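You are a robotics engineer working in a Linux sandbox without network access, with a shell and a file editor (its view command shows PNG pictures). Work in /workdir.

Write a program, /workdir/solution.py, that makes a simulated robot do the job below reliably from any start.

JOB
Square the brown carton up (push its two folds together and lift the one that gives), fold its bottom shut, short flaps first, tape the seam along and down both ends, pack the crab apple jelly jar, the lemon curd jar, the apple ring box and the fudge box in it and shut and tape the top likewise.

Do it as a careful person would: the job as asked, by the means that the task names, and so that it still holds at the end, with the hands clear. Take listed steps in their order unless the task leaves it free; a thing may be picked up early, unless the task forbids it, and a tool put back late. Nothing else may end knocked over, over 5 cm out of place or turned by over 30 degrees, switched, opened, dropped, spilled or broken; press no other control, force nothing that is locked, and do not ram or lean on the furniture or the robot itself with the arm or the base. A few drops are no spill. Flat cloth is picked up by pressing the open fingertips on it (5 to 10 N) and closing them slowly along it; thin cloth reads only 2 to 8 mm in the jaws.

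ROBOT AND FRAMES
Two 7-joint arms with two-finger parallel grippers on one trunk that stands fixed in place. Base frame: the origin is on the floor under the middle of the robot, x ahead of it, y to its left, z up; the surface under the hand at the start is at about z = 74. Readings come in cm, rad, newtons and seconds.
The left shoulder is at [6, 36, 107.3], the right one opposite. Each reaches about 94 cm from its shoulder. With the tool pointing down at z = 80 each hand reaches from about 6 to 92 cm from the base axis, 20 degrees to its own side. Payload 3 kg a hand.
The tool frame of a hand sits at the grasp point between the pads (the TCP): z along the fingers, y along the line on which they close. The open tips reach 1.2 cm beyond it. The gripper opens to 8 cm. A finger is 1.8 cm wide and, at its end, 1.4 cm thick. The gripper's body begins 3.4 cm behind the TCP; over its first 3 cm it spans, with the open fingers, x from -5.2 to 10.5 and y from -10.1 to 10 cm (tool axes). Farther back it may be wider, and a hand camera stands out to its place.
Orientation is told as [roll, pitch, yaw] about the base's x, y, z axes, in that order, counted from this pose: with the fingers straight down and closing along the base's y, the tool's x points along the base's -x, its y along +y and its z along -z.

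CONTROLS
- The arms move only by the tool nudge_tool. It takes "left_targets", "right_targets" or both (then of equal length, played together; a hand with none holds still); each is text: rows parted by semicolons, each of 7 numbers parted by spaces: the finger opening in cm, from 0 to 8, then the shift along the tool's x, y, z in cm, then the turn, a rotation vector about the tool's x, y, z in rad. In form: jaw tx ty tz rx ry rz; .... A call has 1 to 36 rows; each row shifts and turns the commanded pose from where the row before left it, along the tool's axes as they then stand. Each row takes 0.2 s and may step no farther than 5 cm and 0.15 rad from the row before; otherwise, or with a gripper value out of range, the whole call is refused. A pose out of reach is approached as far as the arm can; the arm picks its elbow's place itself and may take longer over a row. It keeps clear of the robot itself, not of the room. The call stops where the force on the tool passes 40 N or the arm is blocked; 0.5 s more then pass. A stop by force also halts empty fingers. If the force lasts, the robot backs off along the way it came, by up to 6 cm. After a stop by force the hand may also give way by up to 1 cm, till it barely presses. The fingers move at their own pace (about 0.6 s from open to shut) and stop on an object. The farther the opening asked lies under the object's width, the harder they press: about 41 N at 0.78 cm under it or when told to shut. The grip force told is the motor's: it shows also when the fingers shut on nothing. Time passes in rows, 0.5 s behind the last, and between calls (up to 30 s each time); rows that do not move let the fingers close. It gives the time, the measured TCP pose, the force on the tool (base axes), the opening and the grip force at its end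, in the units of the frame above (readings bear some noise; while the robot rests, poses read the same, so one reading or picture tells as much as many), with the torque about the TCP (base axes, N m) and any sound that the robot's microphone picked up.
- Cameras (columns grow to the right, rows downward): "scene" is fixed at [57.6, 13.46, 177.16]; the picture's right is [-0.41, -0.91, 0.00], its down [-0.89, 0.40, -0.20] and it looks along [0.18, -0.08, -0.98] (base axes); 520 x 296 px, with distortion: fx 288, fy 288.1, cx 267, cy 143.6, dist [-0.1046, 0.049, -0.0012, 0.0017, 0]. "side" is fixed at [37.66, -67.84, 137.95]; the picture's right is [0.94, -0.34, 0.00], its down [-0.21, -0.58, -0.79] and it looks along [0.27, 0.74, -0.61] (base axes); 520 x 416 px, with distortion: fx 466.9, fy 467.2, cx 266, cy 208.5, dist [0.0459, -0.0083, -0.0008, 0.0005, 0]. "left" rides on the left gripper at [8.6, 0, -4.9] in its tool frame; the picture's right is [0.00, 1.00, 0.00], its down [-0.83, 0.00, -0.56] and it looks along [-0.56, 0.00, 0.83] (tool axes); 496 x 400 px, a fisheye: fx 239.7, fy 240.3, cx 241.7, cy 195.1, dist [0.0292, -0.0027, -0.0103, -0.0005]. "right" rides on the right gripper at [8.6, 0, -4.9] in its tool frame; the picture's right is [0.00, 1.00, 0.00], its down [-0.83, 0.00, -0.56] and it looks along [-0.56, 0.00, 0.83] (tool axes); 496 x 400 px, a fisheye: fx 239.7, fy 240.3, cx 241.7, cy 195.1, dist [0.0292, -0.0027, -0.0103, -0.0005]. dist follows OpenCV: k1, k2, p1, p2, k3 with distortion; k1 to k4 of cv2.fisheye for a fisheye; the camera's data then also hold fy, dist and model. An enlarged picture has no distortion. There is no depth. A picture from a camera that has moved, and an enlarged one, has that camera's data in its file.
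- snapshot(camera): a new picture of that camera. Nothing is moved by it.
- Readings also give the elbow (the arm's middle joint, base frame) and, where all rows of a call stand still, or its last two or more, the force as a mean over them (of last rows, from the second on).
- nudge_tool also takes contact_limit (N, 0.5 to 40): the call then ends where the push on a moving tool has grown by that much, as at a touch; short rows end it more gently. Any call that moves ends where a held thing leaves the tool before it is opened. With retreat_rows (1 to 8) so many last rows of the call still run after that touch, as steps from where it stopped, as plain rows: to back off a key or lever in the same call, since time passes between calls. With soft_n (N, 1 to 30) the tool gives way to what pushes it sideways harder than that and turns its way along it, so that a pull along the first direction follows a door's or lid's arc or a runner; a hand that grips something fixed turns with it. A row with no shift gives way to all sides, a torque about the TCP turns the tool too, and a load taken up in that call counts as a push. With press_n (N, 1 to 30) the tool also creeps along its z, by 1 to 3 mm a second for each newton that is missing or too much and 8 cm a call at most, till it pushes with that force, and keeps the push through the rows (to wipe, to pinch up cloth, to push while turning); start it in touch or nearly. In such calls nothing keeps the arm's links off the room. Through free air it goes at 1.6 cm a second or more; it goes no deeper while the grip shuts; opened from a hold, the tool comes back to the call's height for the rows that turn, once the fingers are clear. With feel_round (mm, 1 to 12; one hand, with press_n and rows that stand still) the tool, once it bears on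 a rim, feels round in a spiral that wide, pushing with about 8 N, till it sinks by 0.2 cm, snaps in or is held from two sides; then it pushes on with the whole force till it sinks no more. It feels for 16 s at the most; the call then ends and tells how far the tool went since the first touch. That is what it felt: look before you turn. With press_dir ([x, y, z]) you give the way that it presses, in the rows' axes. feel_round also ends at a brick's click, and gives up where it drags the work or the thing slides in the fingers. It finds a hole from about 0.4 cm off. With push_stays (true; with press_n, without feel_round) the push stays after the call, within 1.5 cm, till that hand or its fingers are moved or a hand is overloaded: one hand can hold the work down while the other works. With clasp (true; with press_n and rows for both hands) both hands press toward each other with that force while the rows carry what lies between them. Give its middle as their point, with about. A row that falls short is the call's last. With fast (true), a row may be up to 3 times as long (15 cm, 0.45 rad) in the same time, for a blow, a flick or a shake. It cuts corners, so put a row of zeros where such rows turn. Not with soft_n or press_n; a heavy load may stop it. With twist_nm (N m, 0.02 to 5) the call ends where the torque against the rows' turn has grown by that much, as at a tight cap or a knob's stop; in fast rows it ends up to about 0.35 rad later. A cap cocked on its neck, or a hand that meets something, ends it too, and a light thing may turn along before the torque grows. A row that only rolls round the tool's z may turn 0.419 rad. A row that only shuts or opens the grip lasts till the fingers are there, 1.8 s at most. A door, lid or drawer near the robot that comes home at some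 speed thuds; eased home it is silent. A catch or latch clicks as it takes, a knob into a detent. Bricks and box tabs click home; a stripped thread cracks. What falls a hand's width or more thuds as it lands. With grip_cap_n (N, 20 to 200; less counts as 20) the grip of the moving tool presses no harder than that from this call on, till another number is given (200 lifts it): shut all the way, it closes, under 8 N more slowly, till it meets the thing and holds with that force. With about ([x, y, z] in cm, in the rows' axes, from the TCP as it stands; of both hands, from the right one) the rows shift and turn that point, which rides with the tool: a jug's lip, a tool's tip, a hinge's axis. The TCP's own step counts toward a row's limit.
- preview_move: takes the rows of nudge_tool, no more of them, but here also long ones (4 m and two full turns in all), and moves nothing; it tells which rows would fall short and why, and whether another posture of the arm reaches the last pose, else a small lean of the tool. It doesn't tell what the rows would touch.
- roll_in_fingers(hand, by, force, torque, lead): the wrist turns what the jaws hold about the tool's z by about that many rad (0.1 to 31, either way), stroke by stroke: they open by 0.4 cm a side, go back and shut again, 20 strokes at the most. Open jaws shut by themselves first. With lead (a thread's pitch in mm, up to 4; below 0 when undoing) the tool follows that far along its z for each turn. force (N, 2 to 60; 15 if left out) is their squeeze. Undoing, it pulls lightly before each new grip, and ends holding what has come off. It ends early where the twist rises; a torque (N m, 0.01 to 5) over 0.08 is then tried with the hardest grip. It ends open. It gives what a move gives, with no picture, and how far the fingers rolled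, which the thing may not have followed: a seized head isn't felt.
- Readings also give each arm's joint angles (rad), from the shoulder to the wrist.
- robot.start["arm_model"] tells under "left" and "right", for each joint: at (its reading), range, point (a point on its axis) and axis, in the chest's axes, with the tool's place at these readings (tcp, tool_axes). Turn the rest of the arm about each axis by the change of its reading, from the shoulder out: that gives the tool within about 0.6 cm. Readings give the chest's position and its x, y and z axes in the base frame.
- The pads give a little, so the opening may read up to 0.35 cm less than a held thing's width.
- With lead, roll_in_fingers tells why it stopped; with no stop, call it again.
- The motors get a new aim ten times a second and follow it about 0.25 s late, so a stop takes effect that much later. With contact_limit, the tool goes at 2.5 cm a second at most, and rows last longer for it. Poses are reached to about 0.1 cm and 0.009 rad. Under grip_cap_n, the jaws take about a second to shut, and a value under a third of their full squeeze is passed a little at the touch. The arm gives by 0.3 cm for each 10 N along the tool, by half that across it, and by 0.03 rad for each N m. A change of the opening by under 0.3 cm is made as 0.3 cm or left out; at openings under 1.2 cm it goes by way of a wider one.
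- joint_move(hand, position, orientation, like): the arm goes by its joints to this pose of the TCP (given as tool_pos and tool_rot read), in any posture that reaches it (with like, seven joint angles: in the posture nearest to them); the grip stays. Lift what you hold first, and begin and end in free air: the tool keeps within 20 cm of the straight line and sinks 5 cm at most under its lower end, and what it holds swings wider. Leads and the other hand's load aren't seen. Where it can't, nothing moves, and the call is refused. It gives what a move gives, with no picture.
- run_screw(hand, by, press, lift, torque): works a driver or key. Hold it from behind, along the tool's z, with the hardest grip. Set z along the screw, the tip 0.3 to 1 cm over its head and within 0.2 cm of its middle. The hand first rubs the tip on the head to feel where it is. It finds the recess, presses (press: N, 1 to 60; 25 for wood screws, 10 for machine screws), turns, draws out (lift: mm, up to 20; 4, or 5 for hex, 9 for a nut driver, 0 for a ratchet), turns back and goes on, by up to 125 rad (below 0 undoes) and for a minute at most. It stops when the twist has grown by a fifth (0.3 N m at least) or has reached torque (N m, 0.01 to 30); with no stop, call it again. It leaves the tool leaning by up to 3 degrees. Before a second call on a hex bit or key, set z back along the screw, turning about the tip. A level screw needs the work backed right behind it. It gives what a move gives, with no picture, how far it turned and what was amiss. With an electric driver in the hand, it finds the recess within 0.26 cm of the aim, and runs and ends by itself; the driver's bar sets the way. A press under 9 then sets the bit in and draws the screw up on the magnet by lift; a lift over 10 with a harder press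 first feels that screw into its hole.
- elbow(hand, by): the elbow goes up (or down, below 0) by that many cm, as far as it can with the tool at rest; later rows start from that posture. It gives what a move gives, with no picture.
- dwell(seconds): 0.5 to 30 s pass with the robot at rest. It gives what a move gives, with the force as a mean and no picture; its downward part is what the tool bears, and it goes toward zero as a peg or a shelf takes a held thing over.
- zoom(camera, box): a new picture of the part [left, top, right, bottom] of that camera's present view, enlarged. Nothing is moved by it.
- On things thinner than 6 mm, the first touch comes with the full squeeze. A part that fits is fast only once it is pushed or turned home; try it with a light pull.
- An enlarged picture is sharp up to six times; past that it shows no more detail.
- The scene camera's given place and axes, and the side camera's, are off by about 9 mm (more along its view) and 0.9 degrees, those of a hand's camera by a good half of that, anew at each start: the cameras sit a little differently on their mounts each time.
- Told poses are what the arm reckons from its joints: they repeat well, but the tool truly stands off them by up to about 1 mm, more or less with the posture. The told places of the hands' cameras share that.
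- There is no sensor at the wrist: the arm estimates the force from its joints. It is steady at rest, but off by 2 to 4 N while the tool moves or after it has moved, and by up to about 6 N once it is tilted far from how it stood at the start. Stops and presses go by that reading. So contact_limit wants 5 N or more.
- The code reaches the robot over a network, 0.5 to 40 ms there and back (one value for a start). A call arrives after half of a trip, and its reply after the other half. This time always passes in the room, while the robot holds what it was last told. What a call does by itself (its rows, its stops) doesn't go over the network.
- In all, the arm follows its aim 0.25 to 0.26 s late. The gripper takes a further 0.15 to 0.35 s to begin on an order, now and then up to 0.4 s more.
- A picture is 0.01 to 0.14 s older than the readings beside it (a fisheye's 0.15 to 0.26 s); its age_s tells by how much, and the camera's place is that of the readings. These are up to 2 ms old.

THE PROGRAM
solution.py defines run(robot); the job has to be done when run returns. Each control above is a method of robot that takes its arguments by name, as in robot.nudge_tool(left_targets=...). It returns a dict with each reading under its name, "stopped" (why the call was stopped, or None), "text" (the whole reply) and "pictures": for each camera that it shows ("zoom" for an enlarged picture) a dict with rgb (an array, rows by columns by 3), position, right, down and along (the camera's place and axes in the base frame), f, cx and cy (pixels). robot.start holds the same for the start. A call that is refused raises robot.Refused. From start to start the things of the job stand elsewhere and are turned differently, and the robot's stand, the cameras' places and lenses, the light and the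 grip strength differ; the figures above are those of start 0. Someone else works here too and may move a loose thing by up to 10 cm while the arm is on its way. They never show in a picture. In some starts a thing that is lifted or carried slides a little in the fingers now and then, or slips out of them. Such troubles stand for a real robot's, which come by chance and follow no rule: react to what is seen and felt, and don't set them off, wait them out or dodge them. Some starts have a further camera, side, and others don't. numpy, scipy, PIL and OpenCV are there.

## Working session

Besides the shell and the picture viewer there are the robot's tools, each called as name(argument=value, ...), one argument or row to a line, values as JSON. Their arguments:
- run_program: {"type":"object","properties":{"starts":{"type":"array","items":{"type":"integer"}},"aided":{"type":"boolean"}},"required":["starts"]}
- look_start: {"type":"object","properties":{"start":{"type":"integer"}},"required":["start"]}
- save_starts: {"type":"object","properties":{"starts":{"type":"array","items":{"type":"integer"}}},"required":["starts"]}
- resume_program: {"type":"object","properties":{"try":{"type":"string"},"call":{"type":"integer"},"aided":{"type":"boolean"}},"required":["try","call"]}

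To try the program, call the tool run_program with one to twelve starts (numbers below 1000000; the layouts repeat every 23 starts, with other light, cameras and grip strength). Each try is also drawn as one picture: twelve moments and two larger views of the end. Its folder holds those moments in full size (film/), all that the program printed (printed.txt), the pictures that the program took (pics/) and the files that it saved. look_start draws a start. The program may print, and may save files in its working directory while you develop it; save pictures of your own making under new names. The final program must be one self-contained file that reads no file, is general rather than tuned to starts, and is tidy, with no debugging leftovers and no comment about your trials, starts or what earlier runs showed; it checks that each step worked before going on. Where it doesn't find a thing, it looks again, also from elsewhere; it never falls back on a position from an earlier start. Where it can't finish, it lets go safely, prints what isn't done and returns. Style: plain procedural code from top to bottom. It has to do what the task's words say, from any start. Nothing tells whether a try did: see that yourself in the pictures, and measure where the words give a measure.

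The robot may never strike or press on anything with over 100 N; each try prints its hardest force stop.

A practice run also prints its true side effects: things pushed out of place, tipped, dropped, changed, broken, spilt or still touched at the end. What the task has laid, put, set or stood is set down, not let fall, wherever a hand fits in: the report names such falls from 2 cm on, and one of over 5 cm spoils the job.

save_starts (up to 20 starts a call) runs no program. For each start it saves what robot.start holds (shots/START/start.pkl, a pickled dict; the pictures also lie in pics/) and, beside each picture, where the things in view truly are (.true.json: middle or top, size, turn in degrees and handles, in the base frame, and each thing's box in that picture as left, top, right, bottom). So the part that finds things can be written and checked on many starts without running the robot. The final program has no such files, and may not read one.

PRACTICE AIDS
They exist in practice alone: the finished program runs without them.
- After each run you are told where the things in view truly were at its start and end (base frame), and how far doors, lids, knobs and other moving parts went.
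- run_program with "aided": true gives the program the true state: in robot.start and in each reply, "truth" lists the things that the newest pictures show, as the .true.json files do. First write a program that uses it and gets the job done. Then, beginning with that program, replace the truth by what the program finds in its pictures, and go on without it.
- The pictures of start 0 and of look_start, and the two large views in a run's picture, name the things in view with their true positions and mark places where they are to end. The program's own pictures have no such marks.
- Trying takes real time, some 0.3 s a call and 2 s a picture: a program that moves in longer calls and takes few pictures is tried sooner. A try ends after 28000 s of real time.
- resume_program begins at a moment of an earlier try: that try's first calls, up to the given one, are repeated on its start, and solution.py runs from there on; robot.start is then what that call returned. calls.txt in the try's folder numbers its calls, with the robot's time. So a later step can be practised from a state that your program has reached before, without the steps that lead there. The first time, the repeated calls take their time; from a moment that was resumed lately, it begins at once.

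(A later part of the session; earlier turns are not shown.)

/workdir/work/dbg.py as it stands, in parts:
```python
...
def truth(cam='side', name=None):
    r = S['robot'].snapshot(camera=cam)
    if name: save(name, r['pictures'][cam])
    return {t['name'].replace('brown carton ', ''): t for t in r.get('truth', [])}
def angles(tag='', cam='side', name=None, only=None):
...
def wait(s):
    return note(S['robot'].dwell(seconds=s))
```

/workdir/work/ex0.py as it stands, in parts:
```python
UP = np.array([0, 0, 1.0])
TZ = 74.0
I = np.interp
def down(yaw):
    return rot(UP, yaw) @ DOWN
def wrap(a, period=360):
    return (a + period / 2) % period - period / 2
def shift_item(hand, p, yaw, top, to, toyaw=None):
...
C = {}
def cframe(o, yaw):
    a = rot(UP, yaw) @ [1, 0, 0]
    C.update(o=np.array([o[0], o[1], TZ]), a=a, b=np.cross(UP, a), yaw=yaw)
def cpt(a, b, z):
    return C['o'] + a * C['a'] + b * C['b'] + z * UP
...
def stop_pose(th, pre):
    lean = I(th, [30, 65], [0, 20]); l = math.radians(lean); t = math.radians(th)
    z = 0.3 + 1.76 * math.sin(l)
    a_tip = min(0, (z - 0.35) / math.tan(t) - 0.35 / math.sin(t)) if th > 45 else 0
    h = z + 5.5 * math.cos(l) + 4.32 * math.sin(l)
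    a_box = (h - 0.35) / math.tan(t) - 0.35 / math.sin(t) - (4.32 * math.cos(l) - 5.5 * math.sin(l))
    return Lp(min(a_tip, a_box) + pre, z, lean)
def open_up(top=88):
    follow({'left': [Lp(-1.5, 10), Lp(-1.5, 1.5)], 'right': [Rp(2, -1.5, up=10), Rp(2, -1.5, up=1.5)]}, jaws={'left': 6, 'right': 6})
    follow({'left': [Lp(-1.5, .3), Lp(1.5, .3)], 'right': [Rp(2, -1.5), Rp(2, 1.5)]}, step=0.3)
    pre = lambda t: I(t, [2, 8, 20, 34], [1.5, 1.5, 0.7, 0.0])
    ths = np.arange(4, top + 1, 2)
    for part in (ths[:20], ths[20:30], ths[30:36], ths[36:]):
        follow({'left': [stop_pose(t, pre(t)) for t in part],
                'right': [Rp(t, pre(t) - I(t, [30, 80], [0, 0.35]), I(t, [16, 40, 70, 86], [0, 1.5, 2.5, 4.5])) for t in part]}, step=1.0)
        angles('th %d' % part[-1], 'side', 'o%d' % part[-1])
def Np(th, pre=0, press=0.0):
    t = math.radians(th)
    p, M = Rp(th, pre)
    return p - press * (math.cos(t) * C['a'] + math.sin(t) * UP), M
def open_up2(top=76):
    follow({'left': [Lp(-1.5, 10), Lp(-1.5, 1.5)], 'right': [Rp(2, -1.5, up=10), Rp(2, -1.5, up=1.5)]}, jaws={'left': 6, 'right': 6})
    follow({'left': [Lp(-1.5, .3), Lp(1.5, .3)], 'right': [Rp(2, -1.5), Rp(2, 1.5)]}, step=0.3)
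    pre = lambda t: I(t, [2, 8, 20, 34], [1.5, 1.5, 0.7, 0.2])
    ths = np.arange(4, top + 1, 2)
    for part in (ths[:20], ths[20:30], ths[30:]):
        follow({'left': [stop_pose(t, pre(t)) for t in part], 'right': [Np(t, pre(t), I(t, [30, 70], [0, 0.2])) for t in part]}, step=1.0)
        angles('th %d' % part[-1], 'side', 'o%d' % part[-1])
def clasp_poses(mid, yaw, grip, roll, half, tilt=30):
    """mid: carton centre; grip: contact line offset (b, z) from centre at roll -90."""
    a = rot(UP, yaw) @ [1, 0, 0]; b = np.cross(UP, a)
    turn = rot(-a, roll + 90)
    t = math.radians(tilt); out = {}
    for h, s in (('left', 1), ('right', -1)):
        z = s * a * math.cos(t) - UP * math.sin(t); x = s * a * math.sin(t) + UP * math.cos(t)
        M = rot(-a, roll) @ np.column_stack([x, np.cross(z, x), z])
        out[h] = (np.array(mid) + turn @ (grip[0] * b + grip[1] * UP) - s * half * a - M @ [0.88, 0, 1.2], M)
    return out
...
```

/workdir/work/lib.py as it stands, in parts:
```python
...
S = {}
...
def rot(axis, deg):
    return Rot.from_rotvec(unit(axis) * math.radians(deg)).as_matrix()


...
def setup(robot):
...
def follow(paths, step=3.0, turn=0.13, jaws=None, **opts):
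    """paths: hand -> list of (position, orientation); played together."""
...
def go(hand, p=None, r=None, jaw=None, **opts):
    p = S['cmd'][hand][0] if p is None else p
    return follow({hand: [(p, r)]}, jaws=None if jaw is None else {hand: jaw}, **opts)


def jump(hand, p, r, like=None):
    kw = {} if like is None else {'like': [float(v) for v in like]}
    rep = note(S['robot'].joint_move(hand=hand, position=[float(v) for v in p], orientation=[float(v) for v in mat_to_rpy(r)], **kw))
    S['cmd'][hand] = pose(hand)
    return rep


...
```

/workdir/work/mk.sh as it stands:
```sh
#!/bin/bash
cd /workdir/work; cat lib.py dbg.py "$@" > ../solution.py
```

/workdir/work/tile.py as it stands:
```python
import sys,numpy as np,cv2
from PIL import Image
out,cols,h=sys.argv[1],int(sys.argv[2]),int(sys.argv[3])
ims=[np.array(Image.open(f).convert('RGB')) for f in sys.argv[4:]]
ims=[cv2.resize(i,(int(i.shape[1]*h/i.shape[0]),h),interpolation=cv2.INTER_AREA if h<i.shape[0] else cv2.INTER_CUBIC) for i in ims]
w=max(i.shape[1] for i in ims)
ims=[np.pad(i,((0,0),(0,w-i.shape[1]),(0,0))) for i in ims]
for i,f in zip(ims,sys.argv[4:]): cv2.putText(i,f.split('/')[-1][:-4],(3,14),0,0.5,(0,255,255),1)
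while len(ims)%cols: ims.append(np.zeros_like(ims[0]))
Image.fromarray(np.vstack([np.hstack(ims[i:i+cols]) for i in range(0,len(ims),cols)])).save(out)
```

View /workdir/work/t.png

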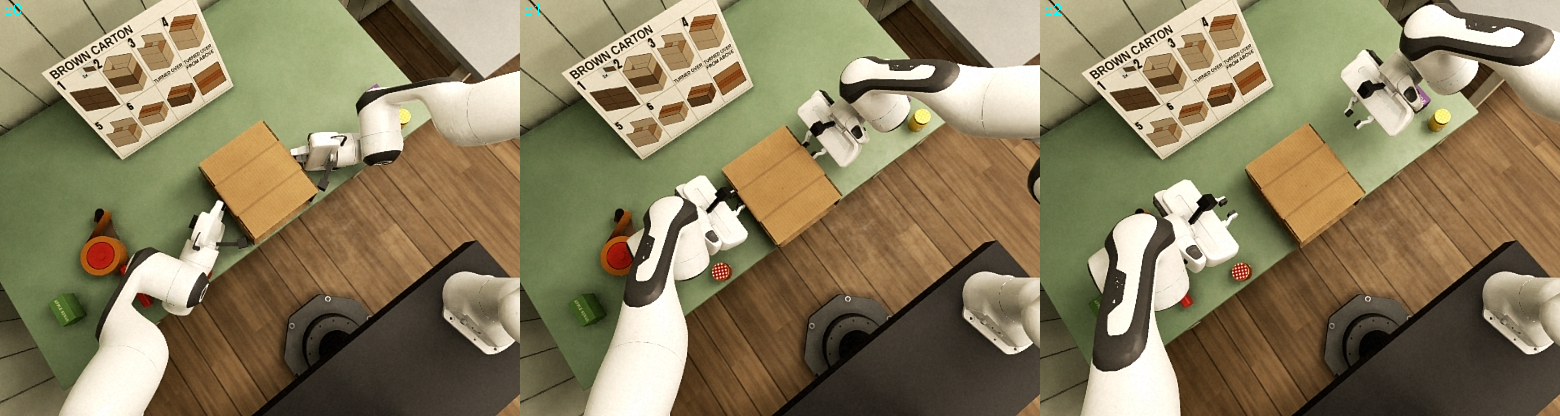

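```bash
cd /workdir/work; python - <<'E'
s=open('ex0.py').read()
i=s.index('def clasp_poses')
s=s[:i]+'''def clasp_poses(mid, yaw, grip, done, half, tilt=30, r0=-65):
    a = rot(UP, yaw) @ [1, 0, 0]; b = np.cross(UP, a)
    turn = rot(-a, done)
    t = math.radians(tilt); out = {}
    for h, s in (('left', 1), ('right', -1)):
        z = s * a * math.cos(t) - UP * math.sin(t); x = s * a * math.sin(t) + UP * math.cos(t)
        M = rot(-a, r0 + done) @ np.column_stack([x, np.cross(z, x), z])
        out[h] = (np.array(mid) + turn @ (grip[0] * b + grip[1] * UP) - s * half * a - M @ [0.88, 0, 1.2], M)
    return out
def both(seq, **kw):
    return follow({h: [q[h] for q in seq] for h in ('left', 'right')}, **kw)
def roll90(xy, yaw, h0, h1, grip, to=None, tag='', jaw=4, sq=0.7):
    to = xy if to is None else to
    P = lambda xy, h, roll, half: clasp_poses([xy[0], xy[1], TZ + h], yaw, grip, roll, half)
    w = 10.85 - sq
    both([P(xy, h0 + 14, 0, 17), P(xy, h0, 0, 15)], jaws={'left': jaw, 'right': jaw}, step=2)
    both([P(xy, h0, 0, 12)], step=1.5)
    both([P(xy, h0, 0, w)], step=0.3)
    angles('clasped', 'side', tag + 'c0')
    both([P(xy, 16.5, 0, w)], step=1.5)
    angles('lifted', 'side', tag + 'c1')
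    for k in range(3):
        both([P(np.array(xy) + (np.array(to) - xy) * r / 90, 16.5, r, w) for r in range(30 * k + 5, 30 * k + 31, 5)], step=1.5)
        angles('rolled', 'side', tag + 'r%d' % k)
    both([P(to, h1 + 1, 90, w)], step=1.5)
    both([P(to, h1, 90, w)], step=0.3)
    angles('down', 'side')
    both([P(to, h1, 90, 11.5)], step=0.3)
    both([P(to, h1, 90, 15), P(to, h1 + 12, 90, 17)])
    angles('free', 'side', tag + 'c2')
'''
open('ex0.py','w').write(s)
E
cat > e7.py <<'E'
def run(robot):
    setup(robot)
    go('right', [64, -30, 100], down(60))
    go('left', [64, 16, 100], down(-60))
    q = clasp_poses([66, -6.8, TZ + 22], -90, (0, 3.5), 0, 17)
    for h in q:
        jump(h, *q[h])
    roll90([66, -6.8], -90, 7.85, 12.3, (0, 3.5), to=[64, -6.8])
E
./mk.sh ex0.py e7.py
```

```text
(no output)
```

resume_program(
  try="019_start19",
  call=61,
  aided=true,
)

```text
start 19: the program ran to its end; ended at 130 s after 22 calls; force stops 1, the hardest at 40 N; side effects: none; picture: runs/021_start19/film.png
truly, at the start (base frame, cm): brown carton middle [73.0, 7.5, 74.2], turned -90.0 degrees; crab apple jelly jar middle [56.5, 19.7, 77.1], turned 68.0 degrees; brown carton inside top [68.8, 7.5, 81.8], turned -90.0 degrees; lemon curd jar middle [60.6, -26.9, 77.1], turned -67.0 degrees; apple ring box middle [79.4, 26.6, 77.0], turned -119.0 degrees; fudge box middle [72.1, -30.3, 76.0], turned -144.0 degrees; brown carton left bottom flap middle [64.8, 10.5, 74.8], turned to 0.0 degrees (shut 90.0, open 0.0); brown carton back bottom flap middle [64.4, -7.5, 75.1], turned to 0.0 degrees (shut 90.0, open 0.0); red tape gun middle [72.9, 38.8, 76.9], turned 0.0 degrees; brown carton front bottom flap middle [64.4, 7.5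, 74.2], turned to 0.0 degrees (shut 90.0, open 0.0); brown carton left wall middle [73.0, 10.5, 74.8], turned to 2.0 degrees (shut 90.0, open 0.0); brown carton back wall middle [73.0, -7.5, 75.1], turned to 178.0 degrees (shut 90.0, open 0.0); brown carton left top flap middle [81.2, 10.5, 74.8], turned to 0.0 degrees (shut 90.0, open 0.0); brown carton back top flap middle [81.6, -7.5, 75.1], turned to 0.0 degrees (shut 90.0, open 0.0); brown carton front top flap middle [81.6, 7.5, 74.2], turned to 0.0 degrees (shut 90.0, open 0.0)
truly, at the end (base frame, cm): crab apple jelly jar middle [57.0, 20.8, 77.1], turned 59.0 degrees; brown carton inside top [60.7, -0.4, 81.8], turned -79.0 degrees; lemon curd jar middle [57.9, -54.0, 77.1], turned -67.0 degrees; apple ring box middle [70.0, 55.0, 77.0], turned 180.0 degrees; fudge box middle [67.9, -54.0, 76.0], turned 180.0 degrees; brown carton left top flap middle [71.7, 8.3, 80.7], turned to -0.5 degrees (shut 90.0, open 0.0); brown carton left wall middle [63.6, 6.7, 80.7], turned to 55.6 degrees (shut 90.0, open 0.0); brown carton back wall middle [66.4, -7.9, 86.9], turned to 124.4 degrees (shut 90.0, open 0.0); brown carton right wall middle [67.7, -14.2, 80.5], turned to 55.6 degrees (shut 90.0, open 0.0); brown carton back bottom flap middle [58.0, -9.6, 86.9], turned to 0.0 degrees (shut 90.0, open 0.0); brown carton right bottom flap middle [59.6, -15.8, 80.4], turned to 0.0 degrees (shut 90.0, open 0.0); brown carton left bottom flap middle [55.5, 5.1, 80.7], turned to 0.0 degrees (shut 90.0, open 0.0); brown carton back top flap middle [74.9, -6.3, 86.9], turned to 0.1 degrees (shut 90.0, open 0.0); brown carton right top flap middle [75.7, -12.6, 80.4], turned to -0.0 degrees (shut 90.0, open 0.0); brown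 carton front top flap middle [73.3, 2.0, 74.3], turned to 1.2 degrees (shut 90.0, open 0.0); brown carton front bottom flap middle [56.3, -1.2, 74.2], turned to 0.3 degrees (shut 90.0, open 0.0)
truly, parts that move: brown carton left bottom flap turns from 90 (shut) to 0 (open) degrees: 0 at the start, 0 to 0 on the way, 0 at the end; brown carton back bottom flap turns from 90 (shut) to 0 (open) degrees: 0 at the start, 0 to 0 on the way, 0 at the end; brown carton front bottom flap turns from 90 (shut) to 0 (open) degrees: 0 at the start, 0 to 0.3 on the way, 0.3 at the end; brown carton left wall turns from 90 (shut) to 0 (open) degrees: 2 at the start, 2 to 88.1 on the way, 55.6 at the end; brown carton back wall turns from 90 (shut) to 0 (open) degrees: 178 at the start, 91.9 to 178 on the way, 124.4 at the end; brown carton left top flap turns from 90 (shut) to 0 (open) degrees: 0 at the start, -0.9 to 0 on the way, -0.5 at the end; brown carton back top flap turns from 90 (shut) to 0 (open) degrees: 0 at the start, 0 to 0.1 on the way, 0.1 at the end; brown carton front top flap turns from 90 (shut) to 0 (open) degrees: 0 at the start, 0 to 5.4 on the way, 1.2 at the end
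clasped  baw=93 lw=87 rw=87  | L [66.4, 5.5, 86.0] [2.5, 12.9, 17.6] R [66.2, -19.2, 85.4] [1.2, -12.0, -2.0]
lifted  baw=92 lw=88 rw=88  | L [66.1, 5.5, 93.8] [-2.2, 13.1, 0.0] R [66.2, -19.1, 94.0] [0.6, -11.8, -1.7]
rolled  baw=114 lw=66 rw=66 ([64.7, -4.5, 79.4], -76.0, 20) | L [67.1, 4.8, 93.4] [-3.2, 2.4, 2.3] R [67.2, -18.5, 93.5] [0.2, -1.6, -1.7]
rolled  baw=116 lw=64 rw=64 ([63.5, -3.3, 79.3], -80.0, 20) | L [67.6, 4.8, 92.2] [-2.0, 0.5, 1.4] R [67.7, -18.5, 92.2] [0.9, -2.0, -1.3]
rolled  baw=122 ft=5 lw=58 rw=58 ([63.6, -3.4, 78.5], -77.0, 18) | L [67.4, 4.8, 90.8] [-2.1, 3.1, 7.4] R [67.4, -18.7, 90.4] [-1.1, -4.7, 1.2]
down  baw=148 ft=3 lw=32 rw=32  | L [67.4, 4.8, 86.2] [0.0, 2.3, 3.3] R [67.4, -18.5, 86.2] [0.5, 0.4, -2.0]
free  baw=124 lw=56 rw=56  | L [67.3, 11.6, 98.1] [-1.8, -0.4, 1.1] R [67.4, -25.4, 98.1] [1.7, 1.1, -1.1]
```

```bash
cd /workdir/runs/021_start19; python ../../work/tile.py ../../work/t.png 3 416 c0.png c1.png r0.png r1.png r2.png c2.png; python - <<'E'
import json,glob
for f in sorted(glob.glob('pics/*side*.json'))[-8:]: print(f)
E
```

```text
pics/079_side.json
pics/089_side.json
pics/091_side.json
pics/093_side.json
pics/096_side.json
pics/098_side.json
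pics/101_side.json
pics/105_side.json
```

View /workdir/work/t.png

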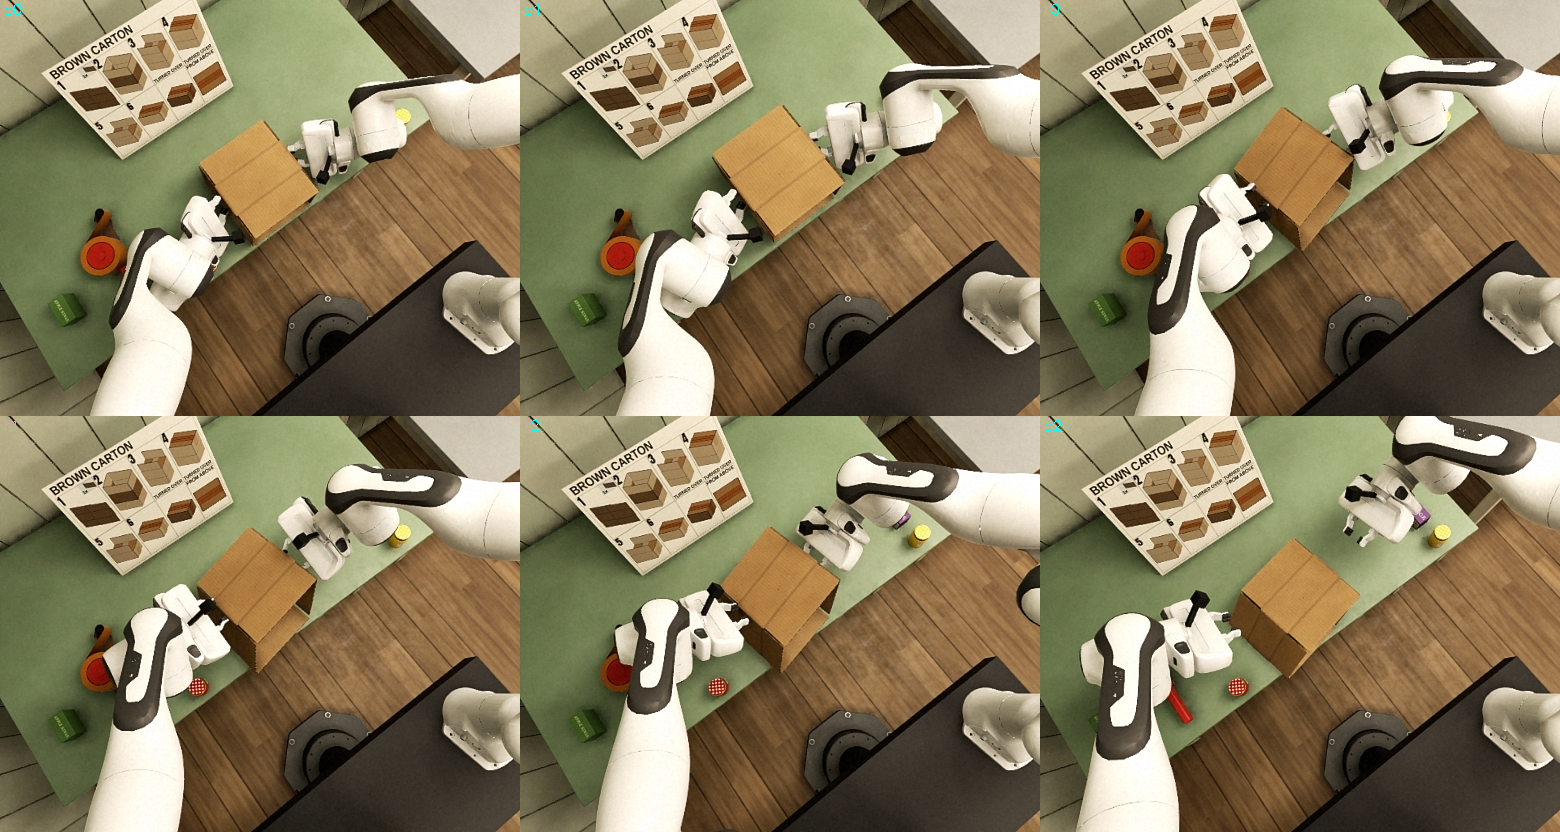

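```bash
cd /workdir/work; cat >> dbg.py <<'E'
def walls(tag='', cam='side', name=None):
    T = truth(cam, name); r = S['now']
    print(tag, r.get('stopped') or '', ' '.join('%s %s %.0f' % (n[:2], T[n]['centre'], T[n].get('now', T[n].get('tilt'))) for n in ('left wall', 'right wall', 'back wall', 'brown carton') if n in T),
          '| L', np.round(r['left_tool_pos'], 1).tolist(), r['left_contact_force'], 'R', np.round(r['right_tool_pos'], 1).tolist(), r['right_contact_force'])
    return T
E
cat > e8.py <<'E'
def run(robot):
    setup(robot)
    xy = np.array([66, -6.8]); w = 10.15
    P = lambda xy, h, roll, half: clasp_poses([xy[0], xy[1], TZ + h], -90, (0, 3.5), roll, half)
    for h in ('left', 'right'):
        S['cmd'][h] = P(xy, 16.5, 0, w)[h]; S['jaw'][h] = 4
    walls('0')
    for k in range(3):
        wait(1); walls('wait')
    for r in range(5, 41, 5):
        both([P(xy, 16.5, r, w)], step=1.5)
        walls('r%d' % r, 'side', 'r%d' % r)
E
./mk.sh ex0.py e8.py; sed -n 68,73p ../runs/021_start19/calls.txt
```

```text
68 116.0 s nudge_tool
69 116.0 s snapshot
70 117.8 s nudge_tool
71 117.8 s snapshot
72 119.7 s nudge_tool
73 119.7 s snapshot
```

resume_program(
  try="021_start19",
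  call=71,
  aided=true,
)

```text
start 19: the program ran to its end; ended at 130 s after 23 calls; force stops 1, the hardest at 40 N; side effects: preserves carton right is still touched; preserves carton left is still touched; preserves carton right bottom is still touched; picture: runs/022_start19/film.png
truly, at the start (base frame, cm): brown carton middle [73.0, 7.5, 74.2], turned -90.0 degrees; crab apple jelly jar middle [56.5, 19.7, 77.1], turned 68.0 degrees; brown carton inside top [68.8, 7.5, 81.8], turned -90.0 degrees; lemon curd jar middle [60.6, -26.9, 77.1], turned -67.0 degrees; apple ring box middle [79.4, 26.6, 77.0], turned -119.0 degrees; fudge box middle [72.1, -30.3, 76.0], turned -144.0 degrees; brown carton left bottom flap middle [64.8, 10.5, 74.8], turned to 0.0 degrees (shut 90.0, open 0.0); brown carton back bottom flap middle [64.4, -7.5, 75.1], turned to 0.0 degrees (shut 90.0, open 0.0); red tape gun middle [72.9, 38.8, 76.9], turned 0.0 degrees; brown carton front bottom flap middle [64.4, 7.5, 74.2], turned to 0.0 degrees (shut 90.0, open 0.0); brown carton left wall middle [73.0, 10.5, 74.8], turned to 2.0 degrees (shut 90.0, open 0.0); brown carton back wall middle [73.0, -7.5, 75.1], turned to 178.0 degrees (shut 90.0, open 0.0); brown carton left top flap middle [81.2, 10.5, 74.8], turned to 0.0 degrees (shut 90.0, open 0.0); brown carton back top flap middle [81.6, -7.5, 75.1], turned to 0.0 degrees (shut 90.0, open 0.0); brown carton front top flap middle [81.6, 7.5, 74.2], turned to 0.0 degrees (shut 90.0, open 0.0)
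truly, at the end (base frame, cm): brown carton middle [65.2, -4.1, 79.3], turned -77.0 degrees; crab apple jelly jar middle [57.0, 20.8, 77.1], turned 59.0 degrees; lemon curd jar middle [57.9, -54.0, 77.1], turned -67.0 degrees; apple ring box middle [70.0, 55.0, 77.0], turned 180.0 degrees; brown carton right wall middle [69.7, -15.6, 88.6], turned to 64.9 degrees (shut 90.0, open 0.0); brown carton right bottom flap middle [61.9, -17.0, 90.8], turned to 0.0 degrees (shut 90.0, open 0.0); brown carton left wall middle [65.1, 4.8, 84.5], turned to 64.9 degrees (shut 90.0, open 0.0); brown carton back wall middle [69.7, -6.7, 93.7], turned to 115.1 degrees (shut 90.0, open 0.0); brown carton left top flap middle [72.9, 6.1, 82.3], turned to 0.0 degrees (shut 90.0, open 0.0); brown carton right top flap middle [77.6, -14.3, 86.4], turned to -0.0 degrees (shut 90.0, open 0.0); brown carton back bottom flap middle [61.4, -8.1, 96.0], turned to 0.0 degrees (shut 90.0, open 0.0); brown carton left bottom flap middle [57.3, 3.5, 86.7], turned to 0.0 degrees (shut 90.0, open 0.0); brown carton back top flap middle [77.9, -5.3, 91.5], turned to 0.1 degrees (shut 90.0, open 0.0); brown carton front bottom flap middle [57.0, -5.5, 81.6], turned to 0.1 degrees (shut 90.0, open 0.0); red tape gun middle [72.9, 38.8, 76.9], turned 0.0 degrees; carton leaflet middle [108.9, 0.0, 87.3], turned -90.0 degrees
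truly, parts that move: brown carton left bottom flap turns from 90 (shut) to 0 (open) degrees: 0 at the start, 0 to 0 on the way, 0 at the end; brown carton back bottom flap turns from 90 (shut) to 0 (open) degrees: 0 at the start, 0 to 0 on the way, 0 at the end; brown carton front bottom flap turns from 90 (shut) to 0 (open) degrees: 0 at the start, 0 to 0.1 on the way, 0.1 at the end; brown carton left wall turns from 90 (shut) to 0 (open) degrees: 2 at the start, 2 to 88.1 on the way, 64.9 at the end; brown carton back wall turns from 90 (shut) to 0 (open) degrees: 178 at the start, 91.9 to 178 on the way, 115.1 at the end; brown carton left top flap turns from 90 (shut) to 0 (open) degrees: 0 at the start, 0 to 0 on the way, 0 at the end; brown carton back top flap turns from 90 (shut) to 0 (open) degrees: 0 at the start, 0 to 0.1 on the way, 0.1 at the end; brown carton front top flap turns from 90 (shut) to 0 (open) degrees: 0 at the start, 0 to 1.3 on the way, 1.3 at the end
0  le [65.8, 3.9, 89.8] 88 ri [66.1, -17.4, 90.5] 88 ba [65.9, -6.8, 97.8] 92 | L [66.1, 5.5, 93.8] [-2.3, 13.0, 0.1] R [66.2, -19.2, 94.0] [0.6, -11.7, -1.7]
wait  le [65.8, 3.9, 89.8] 88 ri [66.1, -17.5, 90.5] 88 ba [65.9, -6.8, 97.8] 92 | L [66.1, 5.5, 93.8] [-2.2, 13.0, 0.1] R [66.2, -19.2, 94.0] [0.5, -11.7, -1.6]
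wait  le [65.8, 3.9, 89.8] 88 ri [66.1, -17.5, 90.5] 88 ba [65.9, -6.8, 97.8] 92 | L [66.1, 5.5, 93.8] [-2.3, 12.9, 0.0] R [66.2, -19.2, 94.0] [0.5, -11.6, -1.6]
wait  le [65.8, 3.9, 89.8] 88 ri [66.1, -17.5, 90.5] 88 ba [65.9, -6.8, 97.8] 92 | L [66.1, 5.5, 93.8] [-2.3, 13.0, 0.1] R [66.2, -19.2, 94.0] [0.6, -11.6, -1.6]
r5  le [65.8, 3.9, 89.9] 88 ri [66.1, -17.5, 90.4] 88 ba [66.5, -6.9, 97.8] 92 br [65.4, -6.7, 82.5] 4 | L [66.5, 5.5, 93.8] [-1.4, 12.0, 1.0] R [66.5, -19.2, 93.9] [0.7, -10.9, 0.3]
r10  le [65.7, 3.9, 89.8] 88 ri [66.1, -17.5, 90.4] 88 ba [67.1, -6.9, 97.7] 92 br [64.7, -6.7, 82.5] 9 | L [66.7, 5.5, 93.7] [-1.2, 13.5, 0.6] R [66.8, -19.2, 93.9] [0.3, -10.8, 0.2]
r15  le [64.9, 4.3, 84.2] 66 ri [70.5, -15.6, 89.7] 66 ba [69.6, -6.3, 94.3] 114 br [65.8, -5.0, 79.5] 21 | L [66.9, 4.8, 93.9] [0.1, 2.0, 0.7] R [67.1, -18.5, 93.8] [0.8, -2.6, -1.3]
r20  le [65.0, 4.4, 84.2] 66 ri [70.3, -15.6, 89.4] 66 ba [69.6, -6.4, 94.2] 114 br [65.7, -4.9, 79.4] 20 | L [67.2, 4.8, 93.7] [-2.1, 3.2, 0.1] R [67.3, -18.5, 93.8] [1.1, -2.2, -0.8]
r25  le [65.0, 4.5, 84.3] 66 ri [70.1, -15.6, 89.2] 66 ba [69.6, -6.4, 94.1] 114 br [65.6, -4.7, 79.4] 20 | L [67.5, 4.8, 93.6] [-2.6, 2.3, 2.6] R [67.5, -18.5, 93.6] [0.7, -2.6, -1.1]
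r30  le [65.0, 4.5, 84.3] 66 ri [69.8, -15.8, 89.0] 66 ba [69.4, -6.6, 94.0] 114 br [65.4, -4.6, 79.3] 19 | L [67.7, 4.8, 93.4] [-2.5, 1.4, 0.5] R [67.8, -18.5, 93.4] [-0.6, -2.7, -1.4]
r35  le [65.1, 4.7, 84.4] 65 ri [69.9, -15.6, 88.8] 65 ba [69.6, -6.6, 93.9] 115 br [65.3, -4.3, 79.3] 19 | L [67.9, 4.8, 93.3] [-1.7, 3.7, 2.5] R [68.1, -18.5, 93.3] [0.7, -2.6, -1.0]
r40  le [65.1, 4.8, 84.5] 65 ri [69.7, -15.6, 88.6] 65 ba [69.7, -6.7, 93.7] 115 br [65.2, -4.1, 79.3] 19 | L [68.2, 4.8, 93.2] [-1.0, 1.6, 1.7] R [68.2, -18.5, 93.1] [1.4, -3.0, -2.1]
```

```bash
cd /workdir/work; cat >> ex0.py <<'E'
def prep19():
    shift_item('right', [72.1, -30.3], wrap(-144, 180), 78, [68, -56], 0)
    shift_item('right', [60.6, -26.9], 0, 80.2, [58, -56])
    shift_item('left', [79.4, 26.6], wrap(-119, 180), 80, [72, 55], 0)
    shift_item('left', [56.5, 19.7], 0, 80.2, [60, 55])
    go('left', [62, 25, 98], down(-60))
    cframe([73, 18], -90)
    follow({'left': [(cpt(7, 0, 10), down(-90)), (cpt(7, 0, 3), None)], 'right': [(cpt(29, 0, 10), down(90)), (cpt(29, 0, 3), None)]}, jaws={'left': 6, 'right': 6})
    follow({'left': [(cpt(7, 0, 1.9), None)], 'right': [(cpt(29, 0, 1.9), None)]}, step=0.4)
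    cframe([66, 5], -90)
    follow({'left': [(cpt(7, 0, 1.9), down(-90))], 'right': [(cpt(29, 0, 1.9), down(90))]}, step=1.5)
    follow({'left': [(cpt(7, 0, 12), None)], 'right': [(cpt(29, 0, 12), None)]})
    cframe([66.2, 5.1], -90)
def square19():
    open_up2(80)
    ths = range(82, 93, 2)
    follow({'left': [stop_pose(t, 0.2) for t in ths], 'right': [Np(t, 0.2, I(t, [80, 92], [0.2, 0.55])) for t in ths]}, step=1.0)
    p, r = S['cmd']['left']
    follow({'left': [(p - 2 * C['a'], None)]}, step=0.5)
    follow({'left': [(p - 3 * C['a'] + 8 * UP, None), (p - 16 * C['a'] + 20 * UP, down(-90))]})
    follow({'right': [Np(t, 0.2, 0.5) for t in range(94, 135, 2)]}, step=1.0)
    walls('over', 'scene')
    wait(1)
    follow({'right': [Np(t, 0.2, I(t, [90, 120], [0, 0.4])) for t in range(132, 89, -2)]}, step=1.0)
    go('right', S['cmd']['right'][0] + 2 * UP, step=0.5)
    go('right', S['cmd']['right'][0] + 5 * UP)
    return walls('square', 'scene')
E
sed -i "s/angles('th %d' % part\[-1\], 'side', 'o%d' % part\[-1\])/pass/; s/angles('clasped', 'side'/walls('clasped', CAM/; s/angles('lifted', 'side'/walls('lifted', CAM/; s/angles('rolled', 'side'/walls('rolled', CAM/; s/angles('down', 'side'/walls('down', CAM/; s/angles('free', 'side'/walls('free', CAM/" ex0.py
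cat >> ex0.py <<'E'
CAM = 'scene'
E
cat > e7.py <<'E'
def run(robot):
    setup(robot)
    print(list(robot.start['pictures']))
    prep19()
    square19()
    go('right', [64, -30, 100], down(60))
    go('left', [64, 16, 100], down(-60))
    q = clasp_poses([66.2, -5.5, TZ + 22], -90, (0, 2.5), 0, 17)
    for h in q:
        jump(h, *q[h])
    roll90([66.2, -5.5], -90, 7.85, 12.3, (0, 2.5), to=[64, -5.5], sq=0.55)
E
./mk.sh ex0.py e7.py
```

```text
(no output)
```

run_program(
  starts=[42],
  aided=true,
)

```text
start 42: the program ran to its end; ended at 127 s after 66 calls; force stops 0; side effects: none; picture: runs/023_start42/film.png
truly, at the start (base frame, cm): brown carton middle [73.0, 7.5, 74.2], turned -90.0 degrees; crab apple jelly jar middle [56.5, 19.7, 77.1], turned 68.0 degrees; brown carton inside top [68.8, 7.5, 81.8], turned -90.0 degrees; lemon curd jar middle [60.6, -26.9, 77.1], turned -67.0 degrees; apple ring box middle [79.4, 26.6, 77.0], turned -119.0 degrees; fudge box middle [72.1, -30.3, 76.0], turned -144.0 degrees; brown carton right bottom flap middle [64.8, -10.5, 74.4], turned to -0.0 degrees (shut 90.0, open 0.0); brown carton right wall middle [73.0, -10.6, 74.4], turned to 2.0 degrees (shut 90.0, open 0.0); brown carton back bottom flap middle [64.4, -7.5, 75.1], turned to 0.0 degrees (shut 90.0, open 0.0); brown carton back wall middle [73.0, -7.5, 75.1], turned to 178.0 degrees (shut 90.0, open 0.0); brown carton right top flap middle [81.2, -10.5, 74.4], turned to -0.0 degrees (shut 90.0, open 0.0); brown carton back top flap middle [81.6, -7.5, 75.1], turned to 0.0 degrees (shut 90.0, open 0.0); brown carton left bottom flap middle [64.8, 10.5, 74.8], turned to 0.0 degrees (shut 90.0, open 0.0); brown carton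 front bottom flap middle [64.4, 7.5, 74.2], turned to 0.0 degrees (shut 90.0, open 0.0); brown carton left wall middle [73.0, 10.5, 74.8], turned to 2.0 degrees (shut 90.0, open 0.0); brown carton front top flap middle [81.6, 7.5, 74.2], turned to 0.0 degrees (shut 90.0, open 0.0)
truly, at the end (base frame, cm): crab apple jelly jar middle [59.9, 55.1, 77.1], turned 68.0 degrees; brown carton inside top [58.0, 8.4, 81.8], turned -67.0 degrees; lemon curd jar middle [58.0, -56.0, 77.1], turned -67.0 degrees; apple ring box middle [71.9, 55.1, 77.0], turned -180.0 degrees; fudge box middle [67.9, -56.0, 76.0], turned -180.0 degrees; brown carton back top flap middle [73.4, 4.8, 86.2], turned to 1.6 degrees (shut 90.0, open 0.0); brown carton back wall middle [65.5, 1.5, 86.3], turned to 128.5 degrees (shut 90.0, open 0.0); brown carton left top flap middle [67.1, 18.8, 80.4], turned to 0.0 degrees (shut 90.0, open 0.0); brown carton left wall middle [59.5, 15.5, 80.4], turned to 51.5 degrees (shut 90.0, open 0.0); brown carton back bottom flap middle [57.6, -1.9, 86.3], turned to 0.1 degrees (shut 90.0, open 0.0); brown carton left bottom flap middle [51.9, 12.3, 80.4], turned to -0.0 degrees (shut 90.0, open 0.0); brown carton right top flap middle [75.4, -0.8, 80.1], turned to 0.0 degrees (shut 90.0, open 0.0); brown carton right wall middle [67.9, -4.1, 80.1], turned to 51.5 degrees (shut 90.0, open 0.0); brown carton right bottom flap middle [60.3, -7.3, 80.1], turned to 0.0 degrees (shut 90.0, open 0.0); brown carton front bottom flap middle [53.9, 6.7, 74.3], turned to 1.2 degrees (shut 90.0, open 0.0); red tape gun middle [72.9, 38.8, 76.9], turned 0.0 degrees
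truly, parts that move: brown carton right bottom flap turns from 90 (shut) to 0 (open) degrees: -0 at the start, -0 to -0 on the way, 0 at the end; brown carton right wall turns from 90 (shut) to 0 (open) degrees: 2 at the start, 2 to 135 on the way, 51.5 at the end; brown carton back bottom flap turns from 90 (shut) to 0 (open) degrees: 0 at the start, 0 to 0.1 on the way, 0.1 at the end; brown carton back wall turns from 90 (shut) to 0 (open) degrees: 178 at the start, 45 to 178 on the way, 128.5 at the end; brown carton right top flap turns from 90 (shut) to 0 (open) degrees: -0 at the start, -0 to -0 on the way, 0 at the end; brown carton back top flap turns from 90 (shut) to 0 (open) degrees: 0 at the start, 0 to 2 on the way, 1.6 at the end; brown carton left bottom flap turns from 90 (shut) to 0 (open) degrees: 0 at the start, 0 to 0 on the way, -0 at the end; brown carton front bottom flap turns from 90 (shut) to 0 (open) degrees: 0 at the start, 0 to 1.2 on the way, 1.2 at the end
['scene', 'right', 'left', 'side']
grip 4.33 16.0
grip 4.98 16.5
grip 3.93 15.8
grip 4.98 16.2
over  le [66.3, 10.0, 79.5] 135 ri [66.2, -11.2, 79.8] 135 ba [66.3, 4.7, 85.1] 45 | L [66.2, 24.9, 96.0] [0.9, 0.0, 0.4] R [66.4, -6.7, 86.4] [0.6, -5.2, 9.3]
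square  le [66.1, 3.5, 81.8] 84 ri [66.1, -17.9, 81.8] 84 ba [66.1, -8.0, 89.5] 96 | L [66.2, 24.9, 95.9] [0.7, 0.3, 0.6] R [66.2, -16.6, 97.4] [2.0, -1.4, -1.4]
clasped  le [66.0, 5.2, 81.9] 90 ri [66.1, -16.1, 81.9] 90 ba [66.1, -5.5, 89.5] 90 | L [66.5, 6.9, 84.2] [-2.0, 9.0, 2.7] R [66.5, -17.8, 84.3] [-2.3, -11.0, -1.0]
lifted  le [66.0, 5.2, 90.4] 90 ri [66.1, -16.2, 90.5] 90 ba [66.1, -5.5, 98.1] 90 br [66.1, -5.5, 82.8] 0 | L [66.5, 6.9, 92.7] [-0.6, 8.3, -1.2] R [66.5, -17.8, 92.9] [-3.4, -12.9, -2.6]
rolled  le [64.0, 6.0, 83.4] 68 ri [67.9, -14.6, 87.7] 68 ba [67.3, -5.4, 93.0] 112 | L [66.9, 6.3, 92.4] [-1.1, -0.3, 0.6] R [67.0, -17.3, 92.5] [-2.2, -3.1, -0.1]
rolled  le [62.7, 7.9, 81.5] 71 ri [67.3, -12.9, 81.4] 71 ba [65.5, -4.9, 88.7] 109 | L [66.9, 6.3, 91.5] [0.5, -2.2, 0.9] R [67.0, -17.3, 91.6] [-2.0, -0.4, -0.6]
rolled  le [61.4, 8.9, 81.0] 60 ri [66.6, -11.7, 80.8] 60 ba [64.9, -5.0, 87.5] 120 | L [66.4, 6.2, 90.3] [0.9, -1.2, 2.6] R [66.6, -17.2, 90.4] [-1.5, -1.8, -0.5]
down  le [60.5, 10.6, 78.9] 35 ri [67.0, -9.6, 78.6] 35 ba [65.6, -5.3, 83.2] 145 | L [66.4, 6.2, 86.0] [-0.6, -2.2, 3.5] R [66.5, -17.2, 86.1] [-0.2, -0.3, 2.1]
free  le [59.5, 15.5, 80.4] 52 ri [67.9, -4.1, 80.1] 52 ba [65.5, 1.5, 86.3] 128 | L [66.5, 13.0, 98.0] [0.4, -0.2, -0.1] R [66.6, -24.0, 98.1] [-1.5, -2.2, 1.5]
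```

```bash
cd /workdir/work; cat > e8.py <<'E'
def run(robot):
    setup(robot)
    xy = np.array([66.2, -5.5]); w = 10.3
    P = lambda xy, h, roll, half: clasp_poses([xy[0], xy[1], TZ + h], -90, (0, 2.5), roll, half)
    for h in ('left', 'right'):
        S['cmd'][h] = P(xy, 16.5, 0, w)[h]; S['jaw'][h] = 4
    walls('0')
    for d in ([-3, 0], [-6, 0], [0, 0]):
        both([P(xy + d, 16.5, 0, w)], step=1.5)
        walls('t%s' % d, 'scene')
    for r in (-5, -10, -15, -5, 4, 8, 10, 12, 14, 16, 18, 20):
        both([P(xy, 16.5, r, w)], step=1.5)
        T = walls('r%d' % r, 'scene')
        if T['left wall']['now'] < 80: break
E
./mk.sh ex0.py e8.py; tail -16 ../runs/023_start42/calls.txt | head -5
```

```text
51 113.4 s nudge_tool
52 113.5 s snapshot
53 115.3 s nudge_tool
54 115.3 s snapshot
55 117.2 s nudge_tool
```

resume_program(
  try="023_start42",
  call=54,
  aided=true,
)

```text
start 42: the program ran to its end; ended at 126 s after 23 calls; force stops 0; side effects: preserves carton right is still touched; preserves carton left is still touched; picture: runs/024_start42/film.png
truly, at the start (base frame, cm): brown carton middle [73.0, 7.5, 74.2], turned -90.0 degrees; crab apple jelly jar middle [56.5, 19.7, 77.1], turned 68.0 degrees; brown carton inside top [68.8, 7.5, 81.8], turned -90.0 degrees; lemon curd jar middle [60.6, -26.9, 77.1], turned -67.0 degrees; apple ring box middle [79.4, 26.6, 77.0], turned -119.0 degrees; fudge box middle [72.1, -30.3, 76.0], turned -144.0 degrees; brown carton right bottom flap middle [64.8, -10.5, 74.4], turned to -0.0 degrees (shut 90.0, open 0.0); brown carton right wall middle [73.0, -10.6, 74.4], turned to 2.0 degrees (shut 90.0, open 0.0); brown carton back bottom flap middle [64.4, -7.5,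 75.1], turned to 0.0 degrees (shut 90.0, open 0.0); brown carton back wall middle [73.0, -7.5, 75.1], turned to 178.0 degrees (shut 90.0, open 0.0); brown carton right top flap middle [81.2, -10.5, 74.4], turned to -0.0 degrees (shut 90.0, open 0.0); brown carton back top flap middle [81.6, -7.5, 75.1], turned to 0.0 degrees (shut 90.0, open 0.0); brown carton left bottom flap middle [64.8, 10.5, 74.8], turned to 0.0 degrees (shut 90.0, open 0.0); brown carton front bottom flap middle [64.4, 7.5, 74.2], turned to 0.0 degrees (shut 90.0, open 0.0); brown carton left wall middle [73.0, 10.5, 74.8], turned to 2.0 degrees (shut 90.0, open 0.0); brown carton front top flap middle [81.6, 7.5, 74.2], turned to 0.0 degrees (shut 90.0, open 0.0)
truly, at the end (base frame, cm): brown carton middle [66.7, -3.7, 78.3], turned -78.0 degrees; crab apple jelly jar middle [59.9, 55.1, 77.1], turned 68.0 degrees; brown carton inside top [63.1, -2.3, 86.2], turned -78.0 degrees; lemon curd jar middle [58.0, -56.0, 77.1], turned -67.0 degrees; apple ring box middle [71.9, 55.1, 77.0], turned -180.0 degrees; fudge box middle [67.9, -56.0, 76.0], turned -180.0 degrees; brown carton right wall middle [69.9, -14.5, 88.6], turned to 67.7 degrees (shut 90.0, open 0.0); brown carton right bottom flap middle [61.9, -16.0, 89.5], turned to 0.0 degrees (shut 90.0, open 0.0); brown carton left wall middle [65.5, 5.7, 83.2], turned to 67.7 degrees (shut 90.0, open 0.0); brown carton back wall middle [68.8, -5.1, 93.4], turned to 112.3 degrees (shut 90.0, open 0.0); brown carton left top flap middle [73.6, 7.2, 82.2], turned to 0.0 degrees (shut 90.0, open 0.0); brown carton back bottom flap middle [60.3, -6.7, 94.5], turned to 0.0 degrees (shut 90.0, open 0.0); brown carton left bottom flap middle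 [57.5, 4.2, 84.2], turned to -0.0 degrees (shut 90.0, open 0.0); brown carton right top flap middle [78.0, -13.0, 87.6], turned to 0.0 degrees (shut 90.0, open 0.0); brown carton back top flap middle [77.2, -3.5, 92.4], turned to 0.2 degrees (shut 90.0, open 0.0); brown carton front bottom flap middle [58.3, -5.3, 79.3], turned to 0.1 degrees (shut 90.0, open 0.0)
truly, parts that move: brown carton right bottom flap turns from 90 (shut) to 0 (open) degrees: -0 at the start, -0 to -0 on the way, 0 at the end; brown carton right wall turns from 90 (shut) to 0 (open) degrees: 2 at the start, 2 to 135 on the way, 67.7 at the end; brown carton back bottom flap turns from 90 (shut) to 0 (open) degrees: 0 at the start, 0 to 0 on the way, 0 at the end; brown carton back wall turns from 90 (shut) to 0 (open) degrees: 178 at the start, 45 to 178 on the way, 112.3 at the end; brown carton right top flap turns from 90 (shut) to 0 (open) degrees: -0 at the start, -0 to -0 on the way, 0 at the end; brown carton back top flap turns from 90 (shut) to 0 (open) degrees: 0 at the start, 0 to 0.2 on the way, 0.2 at the end; brown carton left bottom flap turns from 90 (shut) to 0 (open) degrees: 0 at the start, 0 to 0 on the way, -0 at the end; brown carton front bottom flap turns from 90 (shut) to 0 (open) degrees: 0 at the start, 0 to 0.1 on the way, 0.1 at the end
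0  le [66.0, 5.2, 90.5] 90 ba [66.1, -5.5, 98.2] 90 br [66.1, -5.5, 82.8] 0 | L [66.5, 6.9, 92.7] [-0.5, 8.3, -0.8] R [66.5, -17.8, 92.8] [-3.4, -12.8, -2.1]
t[-3, 0]  le [63.0, 5.2, 90.5] 90 ba [63.1, -5.5, 98.1] 90 br [63.1, -5.5, 82.8] 0 | L [63.5, 6.9, 92.7] [0.8, 8.3, -0.6] R [63.5, -17.8, 92.9] [-0.8, -14.2, -0.8]
t[-6, 0]  le [60.0, 5.2, 90.4] 90 ba [60.1, -5.5, 98.1] 90 br [60.1, -5.4, 82.8] 0 | L [60.5, 6.9, 92.7] [-0.4, 7.9, -0.3] R [60.5, -17.8, 92.9] [-1.9, -13.9, -0.9]
t[0, 0]  le [66.0, 5.2, 90.5] 90 ba [66.1, -5.5, 98.2] 90 br [66.1, -5.5, 82.8] 0 | L [66.5, 6.9, 92.8] [-3.2, 7.7, -0.6] R [66.5, -17.8, 92.9] [-4.0, -10.7, -1.3]
r-5  le [66.0, 5.2, 90.4] 90 ba [65.4, -5.5, 98.1] 90 br [66.8, -5.5, 82.8] 5 | L [66.3, 6.8, 92.7] [-1.4, 8.2, 0.0] R [66.3, -17.8, 92.8] [-2.6, -11.7, -2.2]
r-10  le [66.0, 5.2, 90.5] 90 ba [64.8, -5.5, 98.0] 90 br [67.4, -5.4, 82.9] 10 | L [66.1, 6.9, 92.8] [-0.4, 6.9, -1.0] R [66.1, -17.8, 92.8] [-1.1, -10.6, -2.4]
r-15  le [65.9, 5.2, 90.3] 90 ba [64.0, -5.5, 97.8] 90 br [68.1, -5.5, 82.9] 15 | L [65.8, 6.8, 92.6] [0.1, 6.9, -0.6] R [65.9, -17.8, 92.8] [-0.6, -11.0, -2.6]
r-5  le [66.0, 5.2, 90.4] 90 ba [65.4, -5.5, 98.1] 90 br [66.7, -5.4, 82.8] 5 | L [66.2, 6.9, 92.8] [-1.2, 6.5, 0.1] R [66.3, -17.8, 92.9] [-2.6, -10.8, -1.6]
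r4  le [66.0, 5.2, 90.5] 90 ba [66.6, -5.5, 98.1] 90 br [65.5, -5.4, 82.8] 4 | L [66.6, 6.9, 92.7] [-1.7, 6.8, -0.6] R [66.6, -17.8, 92.8] [-2.2, -11.3, 0.1]
r8  le [66.1, 5.2, 90.5] 89 ba [67.2, -5.5, 98.1] 91 br [65.2, -5.4, 82.9] 8 | L [66.9, 6.9, 92.7] [-1.3, 7.8, -0.2] R [66.9, -17.8, 92.9] [-2.8, -10.7, -0.2]
r10  le [66.1, 5.2, 90.5] 89 ba [67.4, -5.5, 98.1] 91 br [64.9, -5.4, 82.9] 10 | L [66.9, 6.9, 92.7] [-1.0, 7.5, 0.0] R [66.9, -17.8, 92.9] [-2.5, -11.0, -0.2]
r12  le [65.5, 5.7, 83.2] 68 ba [68.7, -5.1, 93.4] 112 br [66.7, -3.7, 78.3] 16 | L [66.9, 6.3, 92.7] [-0.5, 0.8, -0.3] R [67.0, -17.3, 92.8] [-0.9, -4.1, -0.6]
```

```bash
cd /workdir/work; tail -8 ../runs/024_start42/calls.txt; cat > e8.py <<'E'
def run(robot):
    setup(robot)
    xy = np.array([66.2, -5.5]); w = 10.3
    P = lambda xy, h, roll, half: clasp_poses([xy[0], xy[1], TZ + h], -90, (0, 2.5), roll, half)
    for h in ('left', 'right'):
        S['cmd'][h] = P(xy, 16.5, 0, w)[h]; S['jaw'][h] = 4
    for r in (8, 10, 10.5, 11, 11.5, 12, 13, 14):
        rep = both([P(xy, 16.5, r, w)], step=1.5)
        print(rep['left_joint angles'], rep['right_joint angles'], rep['left_finger_gap'], rep['left_moment'], rep['right_moment'])
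        T = walls('r%.1f' % r, 'left', 'l%d' % (r * 10))
        if abs(rep['left_contact_force'][1]) < 3: break
    print(rep['text'])
E
./mk.sh ex0.py e8.py
```

```text
70 123.5 s nudge_tool
71 123.5 s snapshot
72 124.4 s nudge_tool
73 124.4 s snapshot
74 125.2 s nudge_tool
75 125.2 s snapshot
76 126.0 s nudge_tool
77 126.0 s snapshot
```

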